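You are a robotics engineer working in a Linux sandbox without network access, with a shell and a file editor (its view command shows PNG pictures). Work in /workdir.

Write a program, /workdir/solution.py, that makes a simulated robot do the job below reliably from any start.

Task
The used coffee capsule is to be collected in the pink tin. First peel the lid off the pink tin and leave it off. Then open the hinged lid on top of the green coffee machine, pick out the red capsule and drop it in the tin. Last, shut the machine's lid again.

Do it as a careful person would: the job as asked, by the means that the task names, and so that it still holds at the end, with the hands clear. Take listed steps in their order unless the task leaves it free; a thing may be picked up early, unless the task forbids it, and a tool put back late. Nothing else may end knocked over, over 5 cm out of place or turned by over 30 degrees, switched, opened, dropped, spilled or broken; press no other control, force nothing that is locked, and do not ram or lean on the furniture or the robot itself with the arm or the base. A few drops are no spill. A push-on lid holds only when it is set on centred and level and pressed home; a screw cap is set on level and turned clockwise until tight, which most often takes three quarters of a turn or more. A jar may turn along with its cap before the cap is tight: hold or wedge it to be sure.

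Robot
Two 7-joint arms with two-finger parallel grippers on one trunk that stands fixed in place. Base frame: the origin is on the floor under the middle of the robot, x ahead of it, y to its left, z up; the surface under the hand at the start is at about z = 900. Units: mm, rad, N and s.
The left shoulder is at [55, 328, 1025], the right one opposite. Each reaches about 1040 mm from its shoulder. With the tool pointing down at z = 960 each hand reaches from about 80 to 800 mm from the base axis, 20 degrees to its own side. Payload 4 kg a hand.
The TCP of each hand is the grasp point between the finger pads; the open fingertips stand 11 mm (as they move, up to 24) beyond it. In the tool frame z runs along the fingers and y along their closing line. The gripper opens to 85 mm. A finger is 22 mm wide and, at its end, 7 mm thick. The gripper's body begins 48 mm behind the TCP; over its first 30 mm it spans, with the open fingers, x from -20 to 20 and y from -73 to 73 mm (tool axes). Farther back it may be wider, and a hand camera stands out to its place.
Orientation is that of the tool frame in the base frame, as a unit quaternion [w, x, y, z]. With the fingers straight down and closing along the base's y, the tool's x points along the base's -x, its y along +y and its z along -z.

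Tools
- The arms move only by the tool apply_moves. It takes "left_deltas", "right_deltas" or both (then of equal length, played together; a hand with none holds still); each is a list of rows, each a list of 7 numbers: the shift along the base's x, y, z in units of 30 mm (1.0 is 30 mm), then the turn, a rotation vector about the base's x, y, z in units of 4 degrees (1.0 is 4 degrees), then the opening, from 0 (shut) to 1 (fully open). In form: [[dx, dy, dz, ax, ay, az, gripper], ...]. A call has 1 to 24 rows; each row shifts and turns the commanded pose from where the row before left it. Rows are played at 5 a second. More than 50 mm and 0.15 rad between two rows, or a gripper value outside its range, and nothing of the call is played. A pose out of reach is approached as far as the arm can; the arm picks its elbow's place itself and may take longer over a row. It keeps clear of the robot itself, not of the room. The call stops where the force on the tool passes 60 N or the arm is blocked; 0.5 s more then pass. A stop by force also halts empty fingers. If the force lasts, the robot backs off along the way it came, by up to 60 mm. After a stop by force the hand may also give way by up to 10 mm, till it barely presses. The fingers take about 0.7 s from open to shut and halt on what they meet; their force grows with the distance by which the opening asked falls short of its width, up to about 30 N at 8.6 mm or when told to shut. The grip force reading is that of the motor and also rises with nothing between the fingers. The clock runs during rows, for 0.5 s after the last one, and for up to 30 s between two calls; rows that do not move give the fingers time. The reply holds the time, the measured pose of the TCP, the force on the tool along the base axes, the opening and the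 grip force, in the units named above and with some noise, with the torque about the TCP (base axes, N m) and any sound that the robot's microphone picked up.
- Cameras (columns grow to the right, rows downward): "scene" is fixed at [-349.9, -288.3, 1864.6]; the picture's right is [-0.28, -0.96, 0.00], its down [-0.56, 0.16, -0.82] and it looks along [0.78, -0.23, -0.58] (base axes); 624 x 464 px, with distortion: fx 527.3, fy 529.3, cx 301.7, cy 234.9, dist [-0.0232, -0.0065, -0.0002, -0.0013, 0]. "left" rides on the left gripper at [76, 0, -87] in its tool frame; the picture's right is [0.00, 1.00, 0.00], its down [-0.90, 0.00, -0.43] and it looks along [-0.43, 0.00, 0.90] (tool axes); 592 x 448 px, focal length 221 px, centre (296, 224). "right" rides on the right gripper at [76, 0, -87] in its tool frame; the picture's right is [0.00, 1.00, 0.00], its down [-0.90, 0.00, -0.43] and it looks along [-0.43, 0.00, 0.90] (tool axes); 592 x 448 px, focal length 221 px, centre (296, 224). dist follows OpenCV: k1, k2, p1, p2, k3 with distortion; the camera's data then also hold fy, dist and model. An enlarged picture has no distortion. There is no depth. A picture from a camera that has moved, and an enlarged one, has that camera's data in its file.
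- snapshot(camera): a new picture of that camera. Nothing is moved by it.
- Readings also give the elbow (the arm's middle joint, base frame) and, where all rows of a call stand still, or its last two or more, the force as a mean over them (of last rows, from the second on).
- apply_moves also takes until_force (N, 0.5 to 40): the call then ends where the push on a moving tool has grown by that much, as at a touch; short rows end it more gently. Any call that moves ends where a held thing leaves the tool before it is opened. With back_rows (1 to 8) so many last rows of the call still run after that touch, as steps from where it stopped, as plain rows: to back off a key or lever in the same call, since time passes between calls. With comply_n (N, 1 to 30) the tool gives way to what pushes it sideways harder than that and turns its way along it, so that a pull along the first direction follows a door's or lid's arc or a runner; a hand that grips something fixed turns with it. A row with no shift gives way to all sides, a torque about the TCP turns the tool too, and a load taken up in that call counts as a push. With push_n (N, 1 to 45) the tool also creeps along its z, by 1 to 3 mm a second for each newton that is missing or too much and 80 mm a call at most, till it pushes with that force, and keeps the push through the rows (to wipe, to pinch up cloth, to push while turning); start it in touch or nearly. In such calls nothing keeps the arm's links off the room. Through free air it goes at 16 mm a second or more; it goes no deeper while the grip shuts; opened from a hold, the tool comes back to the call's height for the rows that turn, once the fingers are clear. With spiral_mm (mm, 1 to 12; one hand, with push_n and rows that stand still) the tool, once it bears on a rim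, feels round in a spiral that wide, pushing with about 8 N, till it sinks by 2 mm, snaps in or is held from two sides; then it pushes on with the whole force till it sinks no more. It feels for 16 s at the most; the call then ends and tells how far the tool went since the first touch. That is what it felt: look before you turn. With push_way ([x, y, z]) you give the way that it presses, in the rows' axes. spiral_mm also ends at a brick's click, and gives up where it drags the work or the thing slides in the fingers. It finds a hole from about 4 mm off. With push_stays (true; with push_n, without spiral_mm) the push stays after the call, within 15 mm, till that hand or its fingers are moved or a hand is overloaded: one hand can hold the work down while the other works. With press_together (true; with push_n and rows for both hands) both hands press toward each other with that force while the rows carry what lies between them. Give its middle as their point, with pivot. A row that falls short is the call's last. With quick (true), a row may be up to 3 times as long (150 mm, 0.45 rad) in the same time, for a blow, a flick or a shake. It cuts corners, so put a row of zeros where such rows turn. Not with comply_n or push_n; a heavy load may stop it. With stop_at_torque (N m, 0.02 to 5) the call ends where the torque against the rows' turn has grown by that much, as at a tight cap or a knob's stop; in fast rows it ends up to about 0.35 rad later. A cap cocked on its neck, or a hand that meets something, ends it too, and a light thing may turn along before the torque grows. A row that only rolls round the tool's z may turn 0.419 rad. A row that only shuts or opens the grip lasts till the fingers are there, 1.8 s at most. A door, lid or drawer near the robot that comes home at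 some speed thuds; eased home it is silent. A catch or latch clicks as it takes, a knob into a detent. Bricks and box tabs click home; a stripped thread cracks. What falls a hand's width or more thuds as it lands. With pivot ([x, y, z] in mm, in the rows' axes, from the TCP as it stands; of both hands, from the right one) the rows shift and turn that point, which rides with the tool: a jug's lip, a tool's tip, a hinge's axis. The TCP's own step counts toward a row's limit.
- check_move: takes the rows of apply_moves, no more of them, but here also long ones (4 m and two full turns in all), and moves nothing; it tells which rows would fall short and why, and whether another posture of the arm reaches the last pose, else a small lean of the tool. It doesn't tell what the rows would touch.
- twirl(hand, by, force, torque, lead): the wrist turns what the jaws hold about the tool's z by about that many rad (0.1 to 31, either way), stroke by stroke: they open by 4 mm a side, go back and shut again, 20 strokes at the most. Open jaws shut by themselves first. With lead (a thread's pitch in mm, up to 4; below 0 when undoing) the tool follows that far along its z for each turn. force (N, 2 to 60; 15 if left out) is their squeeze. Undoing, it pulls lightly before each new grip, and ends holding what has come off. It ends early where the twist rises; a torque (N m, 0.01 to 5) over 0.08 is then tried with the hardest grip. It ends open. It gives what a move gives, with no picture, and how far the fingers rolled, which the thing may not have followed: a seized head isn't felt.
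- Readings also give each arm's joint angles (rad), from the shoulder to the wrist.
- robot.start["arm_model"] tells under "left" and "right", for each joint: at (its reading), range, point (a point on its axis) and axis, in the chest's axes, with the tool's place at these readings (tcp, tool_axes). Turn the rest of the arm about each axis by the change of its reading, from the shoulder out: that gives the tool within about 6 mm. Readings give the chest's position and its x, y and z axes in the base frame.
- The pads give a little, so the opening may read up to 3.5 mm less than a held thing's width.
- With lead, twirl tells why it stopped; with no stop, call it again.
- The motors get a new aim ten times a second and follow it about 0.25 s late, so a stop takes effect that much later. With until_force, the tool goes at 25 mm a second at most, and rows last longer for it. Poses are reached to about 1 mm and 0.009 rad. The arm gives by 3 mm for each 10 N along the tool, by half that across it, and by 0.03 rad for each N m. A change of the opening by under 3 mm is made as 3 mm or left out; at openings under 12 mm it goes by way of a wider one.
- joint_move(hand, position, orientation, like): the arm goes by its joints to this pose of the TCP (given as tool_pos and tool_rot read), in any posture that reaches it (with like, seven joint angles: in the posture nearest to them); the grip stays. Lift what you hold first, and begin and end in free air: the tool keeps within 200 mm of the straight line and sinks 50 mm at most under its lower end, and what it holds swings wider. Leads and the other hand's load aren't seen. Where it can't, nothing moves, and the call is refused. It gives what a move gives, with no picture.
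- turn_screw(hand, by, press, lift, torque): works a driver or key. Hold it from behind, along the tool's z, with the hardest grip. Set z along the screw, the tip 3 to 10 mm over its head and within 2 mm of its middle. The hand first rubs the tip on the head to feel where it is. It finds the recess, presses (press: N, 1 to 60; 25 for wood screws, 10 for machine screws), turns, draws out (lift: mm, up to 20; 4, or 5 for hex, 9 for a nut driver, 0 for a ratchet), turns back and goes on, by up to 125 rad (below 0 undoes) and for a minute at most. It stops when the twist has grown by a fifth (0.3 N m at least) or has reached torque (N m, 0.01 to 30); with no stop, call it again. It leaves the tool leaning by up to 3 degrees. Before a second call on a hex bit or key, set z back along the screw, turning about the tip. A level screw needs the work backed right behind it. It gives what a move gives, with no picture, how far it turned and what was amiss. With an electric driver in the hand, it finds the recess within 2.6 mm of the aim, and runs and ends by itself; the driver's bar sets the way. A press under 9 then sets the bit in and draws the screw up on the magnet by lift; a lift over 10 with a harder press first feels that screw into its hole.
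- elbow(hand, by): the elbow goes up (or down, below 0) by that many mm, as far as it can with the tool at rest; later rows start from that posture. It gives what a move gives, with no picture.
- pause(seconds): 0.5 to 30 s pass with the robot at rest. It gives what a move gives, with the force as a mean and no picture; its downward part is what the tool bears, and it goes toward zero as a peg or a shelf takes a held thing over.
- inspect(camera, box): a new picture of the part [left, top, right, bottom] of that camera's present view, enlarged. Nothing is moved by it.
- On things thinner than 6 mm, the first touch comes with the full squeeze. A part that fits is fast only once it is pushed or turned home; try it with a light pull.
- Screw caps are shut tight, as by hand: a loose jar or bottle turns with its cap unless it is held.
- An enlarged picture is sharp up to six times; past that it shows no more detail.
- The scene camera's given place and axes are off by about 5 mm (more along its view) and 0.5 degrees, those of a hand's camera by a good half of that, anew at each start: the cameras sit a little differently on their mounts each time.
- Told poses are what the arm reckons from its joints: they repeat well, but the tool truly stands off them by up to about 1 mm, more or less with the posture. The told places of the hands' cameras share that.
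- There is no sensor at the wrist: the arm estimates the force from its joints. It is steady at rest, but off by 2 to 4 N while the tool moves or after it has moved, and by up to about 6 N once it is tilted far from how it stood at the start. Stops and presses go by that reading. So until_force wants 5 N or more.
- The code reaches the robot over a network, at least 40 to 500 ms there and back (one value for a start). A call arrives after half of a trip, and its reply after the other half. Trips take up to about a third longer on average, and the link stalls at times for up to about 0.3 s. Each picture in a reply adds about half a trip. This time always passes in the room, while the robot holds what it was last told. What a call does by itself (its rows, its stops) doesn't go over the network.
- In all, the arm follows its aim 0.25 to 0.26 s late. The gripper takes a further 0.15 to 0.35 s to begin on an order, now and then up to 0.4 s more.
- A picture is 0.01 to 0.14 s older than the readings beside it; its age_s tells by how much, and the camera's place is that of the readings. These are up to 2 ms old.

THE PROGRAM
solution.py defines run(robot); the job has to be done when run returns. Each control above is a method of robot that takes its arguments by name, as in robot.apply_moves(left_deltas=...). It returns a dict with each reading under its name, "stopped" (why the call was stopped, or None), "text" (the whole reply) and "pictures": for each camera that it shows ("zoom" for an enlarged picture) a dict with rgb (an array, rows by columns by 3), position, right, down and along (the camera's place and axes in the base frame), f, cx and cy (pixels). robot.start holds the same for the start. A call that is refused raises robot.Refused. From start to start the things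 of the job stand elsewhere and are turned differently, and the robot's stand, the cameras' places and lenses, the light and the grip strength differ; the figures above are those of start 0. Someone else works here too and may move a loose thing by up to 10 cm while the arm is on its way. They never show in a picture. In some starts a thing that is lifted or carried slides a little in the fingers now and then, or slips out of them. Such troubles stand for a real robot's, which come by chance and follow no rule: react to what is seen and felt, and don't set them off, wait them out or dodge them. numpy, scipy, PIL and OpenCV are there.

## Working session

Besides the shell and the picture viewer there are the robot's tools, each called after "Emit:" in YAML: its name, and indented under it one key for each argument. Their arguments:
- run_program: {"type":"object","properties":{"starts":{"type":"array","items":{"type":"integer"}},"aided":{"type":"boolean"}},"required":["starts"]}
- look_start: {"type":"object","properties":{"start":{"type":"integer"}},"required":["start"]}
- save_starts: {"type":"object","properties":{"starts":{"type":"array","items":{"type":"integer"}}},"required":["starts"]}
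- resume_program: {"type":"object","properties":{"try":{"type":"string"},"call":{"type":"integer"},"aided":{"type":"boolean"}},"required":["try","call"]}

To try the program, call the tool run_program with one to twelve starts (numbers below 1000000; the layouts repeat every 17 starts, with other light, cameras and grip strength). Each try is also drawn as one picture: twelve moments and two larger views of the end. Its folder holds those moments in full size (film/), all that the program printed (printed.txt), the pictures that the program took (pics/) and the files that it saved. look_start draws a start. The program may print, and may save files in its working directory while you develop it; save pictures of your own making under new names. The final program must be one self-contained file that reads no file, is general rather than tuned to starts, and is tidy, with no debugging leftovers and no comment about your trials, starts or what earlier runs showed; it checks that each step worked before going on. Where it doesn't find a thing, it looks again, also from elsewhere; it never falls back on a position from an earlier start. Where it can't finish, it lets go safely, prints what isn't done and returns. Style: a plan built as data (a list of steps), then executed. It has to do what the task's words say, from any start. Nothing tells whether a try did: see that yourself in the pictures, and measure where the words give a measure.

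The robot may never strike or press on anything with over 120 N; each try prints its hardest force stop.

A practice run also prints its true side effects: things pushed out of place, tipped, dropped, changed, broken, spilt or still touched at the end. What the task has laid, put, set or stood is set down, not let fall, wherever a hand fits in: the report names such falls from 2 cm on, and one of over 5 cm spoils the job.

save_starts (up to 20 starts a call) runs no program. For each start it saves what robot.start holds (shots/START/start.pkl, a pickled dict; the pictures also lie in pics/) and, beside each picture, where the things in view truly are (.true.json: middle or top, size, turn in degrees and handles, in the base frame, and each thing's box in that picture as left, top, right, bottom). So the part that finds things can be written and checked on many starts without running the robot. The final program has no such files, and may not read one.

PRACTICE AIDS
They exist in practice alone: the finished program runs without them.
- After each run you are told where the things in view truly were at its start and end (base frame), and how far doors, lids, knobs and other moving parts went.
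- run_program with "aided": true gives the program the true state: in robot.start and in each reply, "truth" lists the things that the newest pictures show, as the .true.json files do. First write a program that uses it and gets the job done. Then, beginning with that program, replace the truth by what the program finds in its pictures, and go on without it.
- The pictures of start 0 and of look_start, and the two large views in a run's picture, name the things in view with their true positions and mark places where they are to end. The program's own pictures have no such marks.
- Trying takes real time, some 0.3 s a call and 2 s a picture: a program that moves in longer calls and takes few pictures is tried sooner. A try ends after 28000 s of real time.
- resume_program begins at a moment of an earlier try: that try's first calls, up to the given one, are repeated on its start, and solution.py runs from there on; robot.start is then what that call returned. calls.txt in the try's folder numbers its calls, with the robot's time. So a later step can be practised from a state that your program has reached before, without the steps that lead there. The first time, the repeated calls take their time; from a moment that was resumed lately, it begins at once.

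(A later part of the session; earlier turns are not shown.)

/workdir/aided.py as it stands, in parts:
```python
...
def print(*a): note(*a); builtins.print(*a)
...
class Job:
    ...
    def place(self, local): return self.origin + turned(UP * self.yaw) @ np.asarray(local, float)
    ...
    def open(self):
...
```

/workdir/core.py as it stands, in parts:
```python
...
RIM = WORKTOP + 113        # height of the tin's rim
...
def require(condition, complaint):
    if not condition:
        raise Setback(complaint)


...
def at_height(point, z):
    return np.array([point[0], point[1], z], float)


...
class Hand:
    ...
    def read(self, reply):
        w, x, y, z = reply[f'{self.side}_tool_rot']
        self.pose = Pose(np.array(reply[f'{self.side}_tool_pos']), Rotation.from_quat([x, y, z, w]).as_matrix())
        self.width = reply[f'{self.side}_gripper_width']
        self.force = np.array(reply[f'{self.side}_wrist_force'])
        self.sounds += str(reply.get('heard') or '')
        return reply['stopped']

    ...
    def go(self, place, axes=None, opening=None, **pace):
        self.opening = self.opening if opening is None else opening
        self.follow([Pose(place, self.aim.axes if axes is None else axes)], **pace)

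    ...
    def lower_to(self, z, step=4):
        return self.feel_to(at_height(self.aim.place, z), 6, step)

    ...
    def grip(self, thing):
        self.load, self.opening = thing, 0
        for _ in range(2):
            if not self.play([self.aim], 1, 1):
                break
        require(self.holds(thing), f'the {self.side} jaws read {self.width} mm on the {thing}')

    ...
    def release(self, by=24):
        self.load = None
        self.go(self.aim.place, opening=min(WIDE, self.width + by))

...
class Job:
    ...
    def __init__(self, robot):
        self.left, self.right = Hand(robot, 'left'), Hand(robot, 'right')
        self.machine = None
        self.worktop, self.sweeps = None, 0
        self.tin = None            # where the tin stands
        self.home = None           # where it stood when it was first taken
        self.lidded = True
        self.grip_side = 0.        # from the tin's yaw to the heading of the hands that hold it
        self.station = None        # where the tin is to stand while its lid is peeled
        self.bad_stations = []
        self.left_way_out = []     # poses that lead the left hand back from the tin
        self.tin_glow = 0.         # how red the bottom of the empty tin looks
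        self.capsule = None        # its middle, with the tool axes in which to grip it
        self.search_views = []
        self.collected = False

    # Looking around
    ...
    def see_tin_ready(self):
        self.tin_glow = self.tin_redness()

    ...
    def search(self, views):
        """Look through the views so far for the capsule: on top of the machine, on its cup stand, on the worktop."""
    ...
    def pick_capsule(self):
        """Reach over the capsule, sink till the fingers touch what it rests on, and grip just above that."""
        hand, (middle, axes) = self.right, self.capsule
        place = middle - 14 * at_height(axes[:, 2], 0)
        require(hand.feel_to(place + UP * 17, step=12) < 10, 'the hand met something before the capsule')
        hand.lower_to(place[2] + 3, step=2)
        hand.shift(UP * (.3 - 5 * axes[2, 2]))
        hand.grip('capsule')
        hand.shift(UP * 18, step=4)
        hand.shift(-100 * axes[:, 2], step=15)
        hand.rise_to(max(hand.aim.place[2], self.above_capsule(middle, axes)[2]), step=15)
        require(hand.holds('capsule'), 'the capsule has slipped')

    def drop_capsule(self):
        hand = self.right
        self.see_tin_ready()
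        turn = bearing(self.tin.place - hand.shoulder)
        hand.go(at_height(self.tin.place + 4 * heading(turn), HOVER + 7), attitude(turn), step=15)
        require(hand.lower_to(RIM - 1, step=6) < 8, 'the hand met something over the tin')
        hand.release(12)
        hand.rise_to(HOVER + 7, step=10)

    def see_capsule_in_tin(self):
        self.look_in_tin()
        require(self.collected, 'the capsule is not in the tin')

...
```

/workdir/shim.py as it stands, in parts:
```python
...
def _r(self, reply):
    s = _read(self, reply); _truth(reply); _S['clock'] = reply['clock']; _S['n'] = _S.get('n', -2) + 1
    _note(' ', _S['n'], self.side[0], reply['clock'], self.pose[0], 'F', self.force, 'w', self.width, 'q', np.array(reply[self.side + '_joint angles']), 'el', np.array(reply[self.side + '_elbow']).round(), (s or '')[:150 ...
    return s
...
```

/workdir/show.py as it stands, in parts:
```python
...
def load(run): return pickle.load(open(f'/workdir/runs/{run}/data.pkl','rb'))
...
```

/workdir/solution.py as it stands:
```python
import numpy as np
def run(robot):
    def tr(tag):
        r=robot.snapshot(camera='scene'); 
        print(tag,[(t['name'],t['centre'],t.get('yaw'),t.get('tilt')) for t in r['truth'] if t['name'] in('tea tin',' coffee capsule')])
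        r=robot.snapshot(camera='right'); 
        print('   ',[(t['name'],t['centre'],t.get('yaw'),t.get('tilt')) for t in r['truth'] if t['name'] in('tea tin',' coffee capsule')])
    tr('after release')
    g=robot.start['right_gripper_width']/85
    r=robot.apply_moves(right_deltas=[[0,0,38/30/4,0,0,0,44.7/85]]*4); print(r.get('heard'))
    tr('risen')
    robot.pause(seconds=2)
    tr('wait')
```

```bash
cd /workdir && python - <<'E'
s=open('core.py').read()
old=s[s.index("    def drop_capsule(self):"):s.index("    def see_capsule_in_tin")]
new='''    def drop_capsule(self):
        """The fingers stay above the rim: opened in the tin's mouth, they would wedge there."""
        hand = self.right
        self.see_tin_ready()
        hand.go(at_height(self.tin.place - hand.aim.axes @ self.in_hand, hand.aim.place[2]), step=15)
        require(hand.lower_to(RIM + 29, step=6) < 8, 'the hand met something over the tin')
        hand.release()

'''
s=s.replace(old,new)
s=s.replace("""        hand.grip('capsule')
""","""        hand.grip('capsule')
        self.in_hand = (middle - hand.aim.place) @ axes
""")
s=s.replace("""        self.search_views = []
        self.collected = False
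""","""        self.in_hand = None        # its middle in the axes of the hand that holds it
        self.search_views = []
        self.collected = False
""")
open('core.py','w').write(s)
E
cat core.py shim.py > solution.py; python -c "import solution"
cat > lg.sh <<'E'
#!/bin/bash
# lg.sh run [from-pattern] [n]
sed -n "/${2:-STEP}/,\$p" /workdir/runs/$1/log.txt | sed -e 's/np.float64//g' -e "s/, ('capsule lid'[^)]*)//" -e 's/ el \[[^]]*\]//' -e 's/(right hand): //' -e 's/; the commanded.*//' -e 's/the force on the tool changed by as much as was asked/TOUCH/' -e 's/  */ /g' | grep -v '^ cpu' | cut -c1-${4:-200} | head -${3:-60}
E
chmod +x lg.sh
```

```text
(no output)
```

Emit:
run_program:
  starts: [23,29,30,31,32,33]
  aided: true

```text
start 23: the program ran to its end; ended at 190 s after 97 calls; force stops 0; side effects: none; picture: runs/024_start23/film.png
truly, at the start (base frame, mm): tea tin middle [406.0, -542.0, 956.0], turned -124.0 degrees; capsule lid middle [777.0, -532.0, 1113.0], turned to -0.0 degrees (shut 0.0, open 95.0); teacup middle [253.0, -624.0, 931.0], turned -154.0 degrees; saucer middle [106.0, -655.0, 910.0], turned -164.0 degrees; espresso cup middle [238.0, -794.0, 928.0], turned 166.0 degrees; mild roast coffee capsule middle [136.0, -800.0, 913.0], turned -90.0 degrees; espresso cup middle [329.0, -748.0, 928.0], turned -144.0 degrees; waste knob middle [518.0, 229.0, 908.0], turned to -0.0 degrees (shut 0.0, open 70.0); dark roast coffee capsule middle [76.0, -817.0, 913.0], turned -90.0 degrees; lid middle [406.0, -542.0, 1007.0], turned -124.0 degrees; mild roast coffee capsule middle [153.0, -860.0, 913.0], turned -90.0 degrees; decaf coffee capsule middle [17.0, -833.0, 913.0], turned -90.0 degrees; dark roast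 coffee capsule middle [93.0, -876.0, 913.0], turned -90.0 degrees; decaf coffee capsule middle [33.0, -893.0, 913.0], turned -90.0 degrees; strawberry jam jar middle [368.0, -748.0, 1484.0], turned -165.0 degrees
truly, at the end (base frame, mm): tea tin middle [406.0, -544.0, 956.0], turned -123.0 degrees; capsule lid middle [777.0, -532.0, 1113.0], turned to -0.0 degrees (shut 0.0, open 95.0); lid middle [509.0, -376.0, 909.0], turned -155.0 degrees; cup stand middle [739.0, -492.0, 920.0], turned -137.0 degrees; kitchen roll middle [917.0, -437.0, 1040.0], turned -90.0 degrees; waste knob middle [518.0, 229.0, 908.0], turned to -0.0 degrees (shut 0.0, open 70.0); large cup button middle [854.0, -633.0, 1130.0], slid to -0.0 (shut 0.0, open 2.0); small cup button middle [872.0, -616.0, 1130.0], slid to -0.0 (shut 0.0, open 2.0); coffee machine middle [835.0, -595.0, 1014.0], turned -137.0 degrees; small white pot middle [761.0, -562.0, 1445.0], turned -90.0 degrees; charger cord middle [964.0, -504.0, 1079.0]; slatted wooden block middle [953.0, -283.0, 1031.0], turned -91.0 degrees; sweetener box middle [816.0, -559.0, 1451.0], turned -165.0 degrees; honey jar middle [713.0, -615.0, 1471.0], turned -145.0 degrees; kitchen roll holder middle [917.0, -437.0, 1064.0], turned -104.0 degrees; small cream jug middle [868.0, -540.0, 1455.0], turned -118.0 degrees
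truly, parts that move: capsule lid turns from 0 (shut) to 95 (open) degrees: -0 at the start, -0 to 94.6 on the way, -0 at the end; waste knob turns from 0 (shut) to 70 (open) degrees: -0 at the start, -0 to -0 on the way, -0 at the end; small cup button slides from 0 (shut) to 2 (open) mm: -0 at the start, -0 to -0 on the way, -0 at the end; large cup button slides from 0 (shut) to 2 (open) mm: -0 at the start, -0 to -0 on the way, -0 at the end; frother button slides from 0 (shut) to 2 (open) mm: -0 at the start, -0 to -0 on the way, -0 at the end
190 Done: the capsule is in the open tin and the machine's lid is shut.

start 29: the program ran to its end; ended at 186 s after 84 calls; force stops 0; side effects: none; picture: runs/024_start29/film.png
truly, at the start (base frame, mm): tea tin middle [412.0, -462.0, 956.0], turned -92.0 degrees; capsule lid middle [777.0, -532.0, 1113.0], turned to -0.0 degrees (shut 0.0, open 95.0); lid middle [412.0, -462.0, 1007.0], turned -92.0 degrees; waste knob middle [518.0, 229.0, 908.0], turned to -0.0 degrees (shut 0.0, open 70.0); teacup middle [253.0, -573.0, 931.0], turned -154.0 degrees; espresso cup middle [329.0, -697.0, 928.0], turned -144.0 degrees
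truly, at the end (base frame, mm): tea tin middle [411.0, -463.0, 956.0], turned -92.0 degrees; capsule lid middle [777.0, -532.0, 1113.0], turned to -0.0 degrees (shut 0.0, open 95.0); cup stand middle [739.0, -492.0, 920.0], turned -137.0 degrees; kitchen roll middle [917.0, -437.0, 1040.0], turned -90.0 degrees; waste knob middle [518.0, 229.0, 908.0], turned to -0.0 degrees (shut 0.0, open 70.0); large cup button middle [854.0, -633.0, 1130.0], slid to -0.0 (shut 0.0, open 2.0); small cup button middle [872.0, -616.0, 1130.0], slid to -0.0 (shut 0.0, open 2.0); coffee machine middle [835.0, -595.0, 1014.0], turned -137.0 degrees; small white pot middle [761.0, -562.0, 1445.0], turned -90.0 degrees; charger cord middle [964.0, -504.0, 1079.0]; slatted wooden block middle [953.0, -283.0, 1031.0], turned -91.0 degrees; sweetener box middle [816.0, -559.0, 1451.0], turned -165.0 degrees; honey jar middle [713.0, -615.0, 1471.0], turned -145.0 degrees; kitchen roll holder middle [917.0, -437.0, 1064.0], turned -104.0 degrees; small cream jug middle [868.0, -540.0, 1455.0], turned -118.0 degrees; ristretto coffee capsule middle [816.0, -559.0, 1482.0], turned -90.0 degrees
truly, parts that move: capsule lid turns from 0 (shut) to 95 (open) degrees: -0 at the start, -0 to 95 on the way, -0 at the end; waste knob turns from 0 (shut) to 70 (open) degrees: -0 at the start, -0 to -0 on the way, -0 at the end; frother button slides from 0 (shut) to 2 (open) mm: -0 at the start, -0 to -0 on the way, -0 at the end; large cup button slides from 0 (shut) to 2 (open) mm: -0 at the start, -0 to -0 on the way, -0 at the end; small cup button slides from 0 (shut) to 2 (open) mm: -0 at the start, -0 to -0 on the way, -0 at the end
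186 Done: the capsule is in the open tin and the machine's lid is shut.

start 30: the program ran to its end; ended at 171 s after 89 calls; force stops 0; side effects: none; picture: runs/024_start30/film.png
truly, at the start (base frame, mm): tea tin middle [123.0, -521.0, 956.0], turned -104.0 degrees; capsule lid middle [777.0, -532.0, 1113.0], turned to -0.0 degrees (shut 0.0, open 95.0); lid middle [123.0, -521.0, 1007.0], turned -104.0 degrees; teacup middle [204.0, -707.0, 931.0], turned -154.0 degrees; saucer middle [57.0, -737.0, 910.0], turned -164.0 degrees; waste knob middle [518.0, 229.0, 908.0], turned to -0.0 degrees (shut 0.0, open 70.0); espresso cup middle [281.0, -831.0, 928.0], turned -144.0 degrees; espresso cup middle [189.0, -877.0, 928.0], turned 166.0 degrees; mild roast coffee capsule middle [87.0, -883.0, 913.0], turned -90.0 degrees; ramekin middle [260.0, -767.0, 1456.0], turned -165.0 degrees; dark roast coffee capsule middle [28.0, -899.0, 913.0], turned -90.0 degrees; mild roast coffee capsule middle [104.0, -942.0, 913.0], turned -90.0 degrees; decaf coffee capsule middle [-32.0, -916.0, 913.0], turned -90.0 degrees; dark roast coffee capsule middle [44.0, -959.0, 913.0], turned -90.0 degrees; strawberry jam jar middle [368.0, -748.0, 1484.0], turned -165.0 degrees; decaf coffee capsule middle [-16.0, -976.0, 913.0], turned -90.0 degrees
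truly, at the end (base frame, mm): tea tin middle [123.0, -520.0, 956.0], turned -120.0 degrees; capsule lid middle [777.0, -532.0, 1113.0], turned to -0.0 degrees (shut 0.0, open 95.0); cup stand middle [739.0, -492.0, 920.0], turned -137.0 degrees; kitchen roll middle [917.0, -437.0, 1040.0], turned -90.0 degrees; waste knob middle [518.0, 229.0, 908.0], turned to -0.0 degrees (shut 0.0, open 70.0); large cup button middle [854.0, -633.0, 1130.0], slid to -0.0 (shut 0.0, open 2.0); small cup button middle [872.0, -616.0, 1130.0], slid to -0.0 (shut 0.0, open 2.0); coffee machine middle [835.0, -595.0, 1014.0], turned -137.0 degrees; small white pot middle [761.0, -562.0, 1445.0], turned -90.0 degrees; charger cord middle [964.0, -504.0, 1079.0]; slatted wooden block middle [953.0, -283.0, 1031.0], turned -91.0 degrees; sweetener box middle [816.0, -559.0, 1451.0], turned -165.0 degrees; honey jar middle [713.0, -615.0, 1471.0], turned -145.0 degrees; kitchen roll holder middle [917.0, -437.0, 1064.0], turned -104.0 degrees; small cream jug middle [868.0, -540.0, 1455.0], turned -118.0 degrees; ristretto coffee capsule middle [816.0, -559.0, 1482.0], turned -90.0 degrees
truly, parts that move: capsule lid turns from 0 (shut) to 95 (open) degrees: -0 at the start, -0 to 94.6 on the way, -0 at the end; waste knob turns from 0 (shut) to 70 (open) degrees: -0 at the start, -0 to -0 on the way, -0 at the end; large cup button slides from 0 (shut) to 2 (open) mm: -0 at the start, -0 to -0 on the way, -0 at the end; small cup button slides from 0 (shut) to 2 (open) mm: -0 at the start, -0 to -0 on the way, -0 at the end; frother button slides from 0 (shut) to 2 (open) mm: -0 at the start, -0 to -0 on the way, -0 at the end
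171 Done: the capsule is in the open tin and the machine's lid is shut.

start 31: the program ran to its end; ended at 160 s after 87 calls; force stops 0; side effects: none; picture: runs/024_start31/film.png
truly, at the start (base frame, mm): tea tin middle [413.0, -470.0, 956.0], turned 43.0 degrees; capsule lid middle [777.0, -532.0, 1113.0], turned to -0.0 degrees (shut 0.0, open 95.0); lid middle [413.0, -470.0, 1007.0], turned 43.0 degrees; waste knob middle [518.0, 229.0, 908.0], turned to -0.0 degrees (shut 0.0, open 70.0); teacup middle [362.0, -707.0, 931.0], turned -154.0 degrees
truly, at the end (base frame, mm): tea tin middle [414.0, -468.0, 956.0], turned 28.0 degrees; capsule lid middle [777.0, -532.0, 1113.0], turned to -0.0 degrees (shut 0.0, open 95.0); cup stand middle [739.0, -492.0, 920.0], turned -137.0 degrees; kitchen roll middle [917.0, -437.0, 1040.0], turned -90.0 degrees; waste knob middle [518.0, 229.0, 908.0], turned to -0.0 degrees (shut 0.0, open 70.0); small cup button middle [872.0, -616.0, 1130.0], slid to -0.0 (shut 0.0, open 2.0); large cup button middle [854.0, -633.0, 1130.0], slid to -0.0 (shut 0.0, open 2.0); coffee machine middle [835.0, -595.0, 1014.0], turned -137.0 degrees; small white pot middle [761.0, -562.0, 1445.0], turned -90.0 degrees; charger cord middle [964.0, -504.0, 1079.0]; slatted wooden block middle [953.0, -283.0, 1031.0], turned -91.0 degrees; sweetener box middle [816.0, -559.0, 1451.0], turned -165.0 degrees; kitchen roll holder middle [917.0, -437.0, 1064.0], turned -104.0 degrees; small cream jug middle [868.0, -540.0, 1455.0], turned -118.0 degrees; ristretto coffee capsule middle [816.0, -559.0, 1482.0], turned -90.0 degrees; frother lid middle [739.0, -770.0, 1080.0], turned -152.0 degrees
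truly, parts that move: capsule lid turns from 0 (shut) to 95 (open) degrees: -0 at the start, -0 to 95 on the way, -0 at the end; waste knob turns from 0 (shut) to 70 (open) degrees: -0 at the start, -0 to -0 on the way, -0 at the end; frother button slides from 0 (shut) to 2 (open) mm: -0 at the start, -0 to -0 on the way, -0 at the end; large cup button slides from 0 (shut) to 2 (open) mm: -0 at the start, -0 to -0 on the way, -0 at the end; small cup button slides from 0 (shut) to 2 (open) mm: -0 at the start, -0 to -0 on the way, -0 at the end
160 Done: the capsule is in the open tin and the machine's lid is shut.

start 32: the program ran to its end; ended at 157 s after 84 calls; force stops 0; side effects: none; picture: runs/024_start32/film.png
truly, at the start (base frame, mm): tea tin middle [418.0, -453.0, 956.0], turned -143.0 degrees; capsule lid middle [777.0, -532.0, 1113.0], turned to -0.0 degrees (shut 0.0, open 95.0); lid middle [418.0, -453.0, 1007.0], turned -143.0 degrees; waste knob middle [518.0, 229.0, 908.0], turned to -0.0 degrees (shut 0.0, open 70.0)
truly, at the end (base frame, mm): tea tin middle [418.0, -453.0, 956.0], turned -143.0 degrees; capsule lid middle [777.0, -532.0, 1113.0], turned to -0.0 degrees (shut 0.0, open 95.0); cup stand middle [739.0, -492.0, 920.0], turned -137.0 degrees; kitchen roll middle [917.0, -437.0, 1040.0], turned -90.0 degrees; waste knob middle [518.0, 229.0, 908.0], turned to -0.0 degrees (shut 0.0, open 70.0); large cup button middle [854.0, -633.0, 1130.0], slid to -0.0 (shut 0.0, open 2.0); small cup button middle [872.0, -616.0, 1130.0], slid to -0.0 (shut 0.0, open 2.0); coffee machine middle [835.0, -595.0, 1014.0], turned -137.0 degrees; small white pot middle [761.0, -562.0, 1445.0], turned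 -90.0 degrees; charger cord middle [964.0, -504.0, 1079.0]; slatted wooden block middle [953.0, -283.0, 1031.0], turned -91.0 degrees; sweetener box middle [816.0, -559.0, 1451.0], turned -165.0 degrees; honey jar middle [713.0, -615.0, 1471.0], turned -145.0 degrees; small cream jug middle [868.0, -540.0, 1455.0], turned -118.0 degrees; kitchen roll holder middle [917.0, -437.0, 1064.0], turned -104.0 degrees; ristretto coffee capsule middle [816.0, -559.0, 1482.0], turned -90.0 degrees
truly, parts that move: capsule lid turns from 0 (shut) to 95 (open) degrees: -0 at the start, -0 to 94.9 on the way, -0 at the end; waste knob turns from 0 (shut) to 70 (open) degrees: -0 at the start, -0 to -0 on the way, -0 at the end; frother button slides from 0 (shut) to 2 (open) mm: -0 at the start, -0 to -0 on the way, -0 at the end; large cup button slides from 0 (shut) to 2 (open) mm: -0 at the start, -0 to -0 on the way, -0 at the end; small cup button slides from 0 (shut) to 2 (open) mm: -0 at the start, -0 to -0 on the way, -0 at the end
157 Done: the capsule is in the open tin and the machine's lid is shut.

start 33: the program ran to its end; ended at 158 s after 84 calls; force stops 0; side effects: none; picture: runs/024_start33/film.png
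truly, at the start (base frame, mm): tea tin middle [350.0, -464.0, 956.0], turned 118.0 degrees; capsule lid middle [777.0, -532.0, 1113.0], turned to -0.0 degrees (shut 0.0, open 95.0); lid middle [350.0, -464.0, 1007.0], turned 118.0 degrees; waste knob middle [518.0, 229.0, 908.0], turned to -0.0 degrees (shut 0.0, open 70.0)
truly, at the end (base frame, mm): tea tin middle [350.0, -464.0, 956.0], turned 118.0 degrees; capsule lid middle [777.0, -532.0, 1113.0], turned to -0.0 degrees (shut 0.0, open 95.0);  coffee capsule middle [333.0, -463.0, 917.0], turned 173.0 degrees; cup stand middle [739.0, -492.0, 920.0], turned -137.0 degrees; kitchen roll middle [917.0, -437.0, 1040.0], turned -90.0 degrees; waste knob middle [518.0, 229.0, 908.0], turned to -0.0 degrees (shut 0.0, open 70.0); large cup button middle [854.0, -633.0, 1130.0], slid to -0.0 (shut 0.0, open 2.0); small cup button middle [872.0, -616.0, 1130.0], slid to -0.0 (shut 0.0, open 2.0); coffee machine middle [835.0, -595.0, 1014.0], turned -137.0 degrees; small white pot middle [761.0, -562.0, 1445.0], turned -90.0 degrees; charger cord middle [964.0, -504.0, 1079.0]; slatted wooden block middle [953.0, -283.0, 1031.0], turned -91.0 degrees; sweetener box middle [816.0, -559.0, 1451.0], turned -165.0 degrees; honey jar middle [713.0, -615.0, 1471.0], turned -145.0 degrees; kitchen roll holder middle [917.0, -437.0, 1064.0], turned -104.0 degrees; small cream jug middle [868.0, -540.0, 1455.0], turned -118.0 degrees
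truly, parts that move: capsule lid turns from 0 (shut) to 95 (open) degrees: -0 at the start, -0 to 93.9 on the way, -0 at the end; waste knob turns from 0 (shut) to 70 (open) degrees: -0 at the start, -0 to -0 on the way, -0 at the end; large cup button slides from 0 (shut) to 2 (open) mm: -0 at the start, -0 to -0 on the way, -0 at the end; small cup button slides from 0 (shut) to 2 (open) mm: -0 at the start, -0 to -0 on the way, -0 at the end; frother button slides from 0 (shut) to 2 (open) mm: -0 at the start, -0 to -0 on the way, -0 at the end
158 Done: the capsule is in the open tin and the machine's lid is shut.
```

```bash
cd /workdir && cat > cs.py <<'E'
import glob,re,sys,pickle,numpy as np
for f in sorted(glob.glob(f'/workdir/runs/{sys.argv[1]}_start*/log.txt')):
    L=open(f).read().split('\n'); out=[]; step=''
    for l in L:
        if l.startswith('STEP'): step=l[5:]; 
        if l.startswith('STEP pick'): out.append('|')
        m=re.match(r'\s+(\d+) r ([\d.]+) \[([^\]]*)\] F \[([^\]]*)\] w ([\d.]+)',l)
        if m and step.startswith(('pick the','drop the')):
            p=[float(x) for x in m[3].split()]; w=float(m[5])
            if w<42: out.append(f'{p[2]:.1f}:{w}' if out[-1]=='|' else f'{w}')
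        if 'look' in l and step.startswith('drop the'):
            m2=re.search(r"coffee capsule', (\[[^\]]*\]), ([-\d.]+), (\d+)",l)
            if m2: out.append(f'cap-tcp {np.round(np.array(eval(m2[1]))-p)} tilt {m2[3]}')
    print(f.split('/')[-2],' '.join(out))
E
python cs.py '0[12][0147]'; grep -n -A22 "def .*capsule" aided.py | head -70
```

```text
017_start17 | 1099.2:25.9 25.9 25.9 25.9 cap-tcp [ -5.   6. -19.] tilt 65 25.7 25.7 38.3 38.3
017_start21 | 1099.9:25.7 0.0
017_start28 | 1097.7:26.0 26.0 26.0 26.0 cap-tcp [ -6.   2. -20.] tilt 65 26.0 26.0 38.4 38.4
020_start18 | | | | |
020_start19 | 1099.6:25.9 0.0 24.0 24.0 24.0 24.0 24.0 24.0 | 1100.2:25.9 25.9 24.5 24.5 24.5 cap-tcp [ -9.   6. -20.] tilt 65 24.5 24.5 36.5 36.5
020_start20 | | | | |
020_start21 | 1099.5:25.7 25.7 25.7 25.7 25.7 cap-tcp [  0.   6. -19.] tilt 64 25.7 25.7 37.9 37.9
021_start18 | 1099.5:26.0 26.0 26.0 26.0 26.0 cap-tcp [ -3.   5. -19.] tilt 64 26.0 26.0 38.4 38.4
021_start20 | 1099.7:25.7 25.7 25.7 25.7 25.7 cap-tcp [ -4.   6. -16.] tilt 64 25.7 25.7 37.9 37.9
021_start22 | 1099.6:26.0 26.0 26.0 26.0 26.0 cap-tcp [ -5.   3. -20.] tilt 64 26.0 26.0 38.4 38.4
021_start23 | 1100.2:26.1 26.1 0.0 24.0 24.0 24.0 24.0 24.0 24.0 | 1091.4:32.7 32.7 32.7 32.7 32.7 cap-tcp [-8.  5.  5.] tilt 40 32.7 32.7
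021_start24 | 1099.0:25.9 25.9 25.9 25.9 25.9 cap-tcp [ -6.   1. -19.] tilt 64 25.9 25.9 38.0 38.0
021_start25 | 1100.0:25.9 25.9 25.9 25.9 24.4 cap-tcp [ -9.   3. -20.] tilt 65 24.4 24.4 36.6 36.6
021_start26 | 1099.4:25.5 25.5 25.5 25.5 24.4 cap-tcp [ -8.   5. -19.] tilt 65 24.4 24.4 36.4 36.4
021_start27 | 1099.7:26.0 26.0 26.0 26.0 24.8 cap-tcp [ -8.   2. -21.] tilt 65 24.8 24.8 36.4 36.8
024_start23 | 1100.3:26.1 26.1 26.1 26.1 24.3 cap-tcp [ -8.   4. -22.] tilt 65 24.3 24.3
024_start29 | 1100.0:26.0 26.0 26.0 26.0 25.5 cap-tcp [ -6.   3. -20.] tilt 64 25.5 25.5
024_start30 | 1099.4:26.0 26.0 26.0 26.0 26.0 26.0 cap-tcp [ -2.   6. -21.] tilt 64 26.0 26.0
024_start31 | 1099.7:26.1 26.1 26.1 26.1 24.4 cap-tcp [ -8.   2. -20.] tilt 65 24.4 24.4
024_start32 | 1098.0:26.0 26.0 26.0 26.0 26.0 cap-tcp [ -5.   0. -21.] tilt 65 26.0 26.0
024_start33 | 1099.3:25.9 25.9 25.9 25.9 25.9 cap-tcp [ -6.   3. -20.] tilt 64 25.9 25.9
193:    def capsule(self):
194-        r = self.right; R = attitude(self.yaw + np.pi, rad(84)); f = heading(self.yaw); C = self.place(SEAT)
195-        r.go(self.place([170, 0, 1200]))
196-        r.go(self.place([150, 0, 1112]), R); r.look('capsule')
197-        r.go(at_height(C + f * 14, 1104), step=12, touch=8)
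198-        z = r.lower(1090, step=2); note('ring', z)
199-        r.shift(UP * .7); r.jaws(0)
200-        r.shift(UP * 18, step=4); r.shift(f * 130, step=15); r.look('held')
201-        c, yaw = true_tin(); h = bearing(c - r.shoulder)
202-        if not r.go(at_height(c - 60 * heading(h), 1080), attitude(h, rad(20)), step=20, turn=.08): r.look('lost'); raise Failed('capsule')
203-        r.look('open_mid')
204-        if np.linalg.norm(true_tin()[0] - c) > 5: print('MOVED open', r.pose[0], c, true_tin())
205-        c, yaw = true_tin()
206-        r.go(at_height(c + heading(h) * 4, 1050), attitude(h), step=15); r.look('open_close')
207-        r.lower(1012, step=6); r.jaws((r.width + 12) / 85); r.shift(UP * 40, step=10)
208-        r.go(at_height(c - heading(h) * 42, 1075), attitude(h, rad(20)), opening=1); r.look('dropped')
209-    def shut(self):
210-        r = self.right; R = self.lid_pose()
211-        r.go(self.place([230, 0, 1230]), R); r.look('to_shut')
212-        r.go(self.knob(92) - R[:, 2] * 70, opening=.55)
213-        r.go(self.knob(92) - R[:, 2] * 7, step=8, touch=8); r.jaws(0)
214-        for a0 in (92, 64, 36):
215-            r.move(*[(self.knob(a) - R[:, 2] * 7, None) for a in np.arange(a0 - 4, a0 - 29, -4)])
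```

```bash
cd /workdir && ls runs/016_start21; sed -n 1,400p runs/016_start21/log.txt 2>/dev/null | tail -30 | cut -c1-170
```

```text
calls.txt
data.pkl
film
film.png
log.txt
pics
printed.txt
solution.py
  r 145.1 [ 208.5 -961.5 1099.1] F [ 0.8 -0.6  3. ] T [0.16, -0.1, 0.13] w 46.8 q [-1.4  0.5 -0.4  2.1  2.5  1.1 -2.7] el [  93.9 -535.9 1390.1] stopped in row 7 (right h
  r 146.8 [ 208.5 -961.5 1099.1] F [ 0.9 -0.7  2.9] T [0.2, -0.07, 0.14] w 46.8 q [-1.4  0.5 -0.4  2.1  2.5  1.1 -2.7] el [  94.1 -535.  1391. ] stopped in row 5 (right h
ring 1099.1
  r 147.8 [ 208.6 -961.5 1099.4] F [ 1.  -0.8  2. ] T [0.11, -0.09, 0.1] w 46.8 q [-1.4  0.5 -0.4  2.1  2.5  1.1 -2.7] el [  94.  -534.  1391.1]  
  r 149.3 [ 208.6 -961.3 1099.6] F [ 1.5 -0.8  1.2] T [0.04, -0.13, -0.01] w 25.9 q [-1.4  0.5 -0.4  2.1  2.5  1.1 -2.7] el [  92.9 -533.  1392.1]  
  r 151.1 [ 208.6 -961.3 1117.3] F [0.7 0.  0. ] T [-0.02, 0.03, -0.04] w 25.9 q [-1.4  0.5 -0.4  2.1  2.5  1.  -2.6] el [  89.  -516.8 1401. ]  
  r 153.7 [ 212.6 -831.7 1117.3] F [ 1.6 -0.6 -0.7] T [-0.22, -0.14, -0.05] w 25.9 q [-1.2  0.3 -0.4  2.4  2.3  1.2 -2.7] el [  95.  -451.  1426.1]  
  look held [('tea tin', [-11.0, -720.0, 956.0], 0), ('lid', [309.0, -740.0, 909.0], 0), (' coffee capsule', [212.0, -846.0, 1103.0], 0), ('capsule lid', [207.0, -1014.0,
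  r 159.4 [  -0.5 -661.5 1080. ] F [ 0.6 -0.9  0.6] T [0.18, 0.06, 0.02] w 25.9 q [-0.9 -0.3  0.6  2.   0.3  1.  -0.3] el [  -7.  -251.9 1433.1]  
  look open_mid [('tea tin', [-11.0, -720.0, 956.0], 0), ('lid', [309.0, -740.0, 909.0], 0), (' coffee capsule', [0.0, -655.0, 1061.0], 65), ('capsule lid', [207.0, -1014
  r 161.7 [ -12.9 -724.5 1049.6] F [ 1.   0.2 -1. ] T [-0.09, 0.28, 0.09] w 25.7 q [-1.1  0.3  0.9  1.6 -0.2  1.4  0.3] el [ 113.1 -448.  1425. ]  
  look open_close [('tea tin', [-11.0, -720.0, 956.0], 0), ('lid', [309.0, -740.0, 909.0], 0), (' coffee capsule', [-11.0, -712.0, 1034.0], 85), ('capsule lid', [207.0, -
  r 164.4 [ -12.6 -724.2 1011.8] F [1.6 0.7 0.3] T [-0.19, 0.31, 0.16] w 25.7 q [-1.1  0.3  0.9  1.7 -0.3  1.3  0.3] el [ 117.2 -458.9 1421.1]  
  r 165.9 [ -12.2 -724.2 1012. ] F [2.3 0.6 0.5] T [-0.17, 0.33, 0.17] w 37.9 q [-1.1  0.3  0.9  1.7 -0.3  1.3  0.3] el [ 117.  -458.  1420.9]  
  r 167.5 [ -13.  -723.9 1051.6] F [-0.1  0.4 -1. ] T [-0.12, 0.15, -0.05] w 38.4 q [-1.1  0.3  0.9  1.6 -0.2  1.4  0.3] el [ 112.  -446.1 1426. ]  
  r 169.1 [  -3.7 -678.8 1074.7] F [-0.1 -2.4 -1.5] T [0.14, -0.12, -0.07] w 85.2 q [-0.8 -0.2  0.7  2.   0.2  1.  -0.3] el [  -1.  -271.1 1437.1]  
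  look dropped [('tea tin', [-12.0, -721.0, 956.0], 0), ('lid', [309.0, -740.0, 909.0], 0), (' coffee capsule', [-16.0, -722.0, 917.0], 104), ('capsule lid', [207.0, -101
shut
  r 172.7 [ 213.4 -794.9 1230.6] F [ 0.5 -1.6  1.5] T [0.14, 0.0, 0.04] w 85.2 q [-1.2 -0.1 -0.4  2.2  1.8  0.8 -2.1] el [  39.1 -291.  1443.1]  
  look to_shut [('tea tin', [-12.0, -721.0, 956.0], 0), ('lid', [309.0, -740.0, 909.0], 0), (' coffee capsule', [-16.0, -722.0, 917.0], 104), ('capsule lid', [207.0, -101
  r 175.3 [ 207.9 -934.9 1285.3] F [ 0.7 -0.7  1.9] T [0.28, 0.02, 0.11] w 47.3 q [-1.3  0.1 -0.2  1.8  1.8  0.6 -1.9] el [  66.8 -375.  1442.9]  
  r 179.3 [ 206.1 -995.7 1275. ] F [ 1.3 -0.6  0. ] T [0.0, -0.13, -0.1] w 47.3 q [-1.4  0.2 -0.2  1.7  1.8  0.5 -1.9] el [  76.9 -429.9 1433. ]  
  r 180.9 [ 207.5 -995.6 1274.9] F [ 3.6 -1.   0.6] T [-0.1, -0.18, -0.05] w 23.5 q [-1.3  0.2 -0.2  1.7  1.8  0.5 -1.9] el [  76.9 -429.9 1433. ]  
  r 183.1 [ 209.6 -930.6 1250.6] F [ 2.8 -1.4  4.1] T [0.23, -0.21, 0.17] w 23.5 q [-1.3  0.1 -0.3  1.9  2.   0.6 -2.1] el [  68.8 -386.  1442.1]  
  r 185.3 [ 211.1 -884.  1196.6] F [2.8 2.8 5. ] T [0.2, -0.23, 0.32] w 23.5 q [-1.3  0.1 -0.3  2.1  2.1  0.8 -2.4] el [  70.2 -381.  1442. ]  
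  r 187.5 [ 211.5 -870.  1125. ] F [4.  1.4 2.5] T [0.21, -0.12, 0.2] w 23.5 q [-1.2  0.3 -0.3  2.3  2.3  1.  -2.6] el [  87.9 -430.9 1432.2]  
  r 190.4 [ 211.2 -872.2 1108.7] F [ 3.7 -0.3  1.9] T [0.26, -0.18, 0.28] w 23.5 q [-1.3  0.3 -0.4  2.3  2.3  1.  -2.6] el [  92.1 -451.2 1427.1] stopped in row 10 (right
  r 191.8 [ 209.7 -873.  1108.3] F [-0.4 -1.1  1.2] T [0.24, -0.02, 0.27] w 46.8 q [-1.3  0.3 -0.4  2.3  2.3  1.  -2.6] el [  91.  -452.1 1426.1]  
  r 193.9 [ 213.5 -793.9 1122.4] F [ 1.3 -1.   0.3] T [-0.05, -0.19, -0.1] w 46.8 q [-1.2  0.2 -0.4  2.4  2.1  1.1 -2.6] el [  81.1 -391.  1441.1]  
  look shut [('tea tin', [-12.0, -721.0, 956.0], 0), ('lid', [309.0, -740.0, 909.0], 0), (' coffee capsule', [-16.0, -722.0, 917.0], 104), ('capsule lid', [208.0, -961.0,
```

```bash
cd /workdir && python - <<'E'
import glob,re
for f in sorted(glob.glob('runs/01[456]_start*/log.txt')):
    t=open(f).read()
    if 'ring ' not in t: continue
    t=t[t.index('ring '):]
    print(f.split('/')[1], t.split()[1], [w for w in re.findall(r'\] w ([\d.]+)',t)[1:7]])
E
```

```text
015_start0 1098.3 ['25.9', '25.9', '25.9', '25.9', '25.9', '25.9']
015_start1 1099.1 ['26.0', '26.0', '26.0', '26.0', '26.0', '26.0']
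015_start2 1099.2 ['26.0', '26.0', '26.0', '26.0', '26.0', '26.0']
015_start3 1097.8 ['25.7', '25.7', '25.7', '24.1', '24.1', '24.1']
015_start5 1100.2 ['25.6', '25.6', '25.6', '25.6', '25.6', '25.6']
016_start10 1099.5 ['25.9', '25.9', '25.9', '25.9', '25.9', '25.9']
016_start11 1099.6 ['25.6', '25.6', '25.6', '25.6', '25.6', '25.6']
016_start12 1098.5 ['26.0', '26.0', '26.0', '26.0', '26.0', '26.0']
016_start13 1098.7 ['25.9', '25.9', '25.9', '25.9', '25.9', '25.9']
016_start14 1099.0 ['26.1', '26.1', '26.1', '26.1', '26.1', '26.1']
016_start15 1098.4 ['25.9', '25.9', '25.9', '25.9', '25.9', '25.9']
016_start21 1099.1 ['25.9', '25.9', '25.9', '25.9', '25.7', '25.7']
016_start6 1099.9 ['25.9', '25.9', '25.9', '24.3', '22.7', '22.7']
016_start7 1100.3 ['26.1', '26.1', '26.1', '24.6', '24.6', '24.6']
016_start8 1099.8 ['26.0', '26.0', '26.0', '26.0', '26.0', '26.0']
016_start9 1099.1 ['26.0', '26.0', '26.0', '24.7', '24.7', '24.7']
```

```bash
cd /workdir && python - <<'E'
import glob,re,pickle,numpy as np
for f in sorted(glob.glob('runs/0[12][5670134]_start*/data.pkl')):
    try: D=pickle.load(open(f,'rb'))
    except Exception: continue
    out=[]
    for d in D:
        if d['width']<34 and ' coffee capsule' in d['truth']:
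            c=np.array(d['truth'][' coffee capsule']['centre']); p,R=d['pose']
            out.append(f"{np.round((c-p)@R).astype(int)} w{d['width']}")
    if out: print(f.split('/')[1],*out)
E
```

```text
014_start16 [-12  -1  16] w25.9 [-12   0  17] w25.9 [-13   0  17] w25.9
015_start0 [-11   0  16] w25.9 [-13   0  15] w25.9 [-14   0  15] w25.9
015_start1 [-13  -1  16] w26.0 [-12   0  16] w26.0 [-13   0  16] w26.0
015_start2 [-13   0  17] w26.0 [-12   0  17] w26.0 [-13   0  16] w26.0
015_start3 [-12   0  16] w25.7 [-16   0  16] w24.1 [-16   0  15] w24.1
015_start5 [-14   0  16] w25.6 [-13  -1  17] w25.6 [-13   0  15] w25.6
016_start10 [-12   0  16] w25.9 [-12   1  16] w25.9 [-13   0  15] w25.9
016_start11 [-13   0  16] w25.6 [-12   0  16] w25.6 [-12   0  16] w25.6
016_start12 [-13   0  15] w26.0 [-12   0  15] w26.0 [-12   0  15] w26.0
016_start13 [-12  -1  15] w25.9 [-12   0  16] w25.9 [-12   0  15] w25.9
016_start14 [-13   0  16] w26.1 [-12   0  16] w26.1 [-12   0  15] w26.1
016_start15 [-12   0  16] w25.9 [-12   1  16] w25.9 [-12   1  16] w25.9
016_start21 [-13   0  16] w25.9 [-13   1  16] w25.9 [-12   0  16] w25.7
016_start6 [-14   1  18] w25.9 [-16  -1  18] w24.3 [-19   0  18] w22.7
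016_start7 [-14  -1  15] w26.1 [-15   0  15] w24.6 [-15   0  15] w24.6
016_start8 [-13  -1  16] w26.0 [-12   0  15] w26.0 [-13   0  16] w26.0
016_start9 [-13   0  16] w26.0 [-14   0  16] w24.7 [-14   0  16] w24.7
017_start17 [-13   0  15] w25.9
017_start28 [-12   0  17] w26.0
020_start19 [-17   0  16] w24.5
020_start21 [-12   1  15] w25.7
021_start18 [-12   0  16] w26.0
021_start20 [-12   0  13] w25.7
021_start22 [-13   0  17] w26.0
021_start23 [-7  0 -8] w32.7
021_start24 [-12   1  16] w25.9
021_start25 [-16   0  16] w24.4
021_start26 [-16   0  15] w24.4
021_start27 [-15   0  17] w24.8
024_start23 [-16   1  17] w24.3
024_start29 [-13  -1  16] w25.5
024_start30 [-13   0  17] w26.0
024_start31 [-15   1  16] w24.4
024_start32 [-12   1  19] w26.0
024_start33 [-13   0  16] w25.9
```

```bash
cd /workdir && cat > fault.py <<'E'


# ======== DEV FAULTS
import random as _rn
class _Proxy:
    def __init__(self, robot, faults):
        self._r, self._f, self._seen = robot, faults, Counter()
    def __getattr__(self, k): return getattr(self._r, k)
    def apply_moves(self, **kw):
        rows = kw.get('right_deltas'); fr = _sys._getframe(1); names = []
        while fr: names.append(fr.f_code.co_name); fr = fr.f_back
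        for f in list(self._f):
            step, fn, minrows, frac, wide = f
            if rows and _S['step'].startswith(step) and fn in names and len(rows) >= minrows and rows[0][6] == 0 and 'until_force' not in kw:
                self._f.remove(f); k = int(frac * (len(rows) - 1))
                r = self._r.apply_moves(right_deltas=rows[:k] + [row[:6] + [wide] for row in rows[k:k + 4]])
                _S['n'] += 2
                r = self._r.apply_moves(right_deltas=[[0, 0, 0, 0, 0, 0, wide]] * 3 + [[0, 0, 0, 0, 0, 0, 0]] * 5)
                r = self._r.apply_moves(right_deltas=[[0, 0, 0, 0, 0, 0, 0]])
                print('FAULT', step, round(frac, 2), r['right_tool_pos'])
                r['stopped'] = 'the held thing left the tool (injected)'
                return r
        return self._r.apply_moves(**kw)
_run2 = run
def run(robot):
    rnd = _rn.Random(int(robot.start['pictures']['scene']['rgb'].astype(np.int64).sum()))
    _run2(_Proxy(robot, _faults(rnd)))
E
(cat core.py shim.py fault.py; echo "def _faults(rnd): return [('drop the capsule', 'sight_tin', 8, rnd.random(), .5)]") > solution.py; python -c "import solution"
```

```text
(no output)
```

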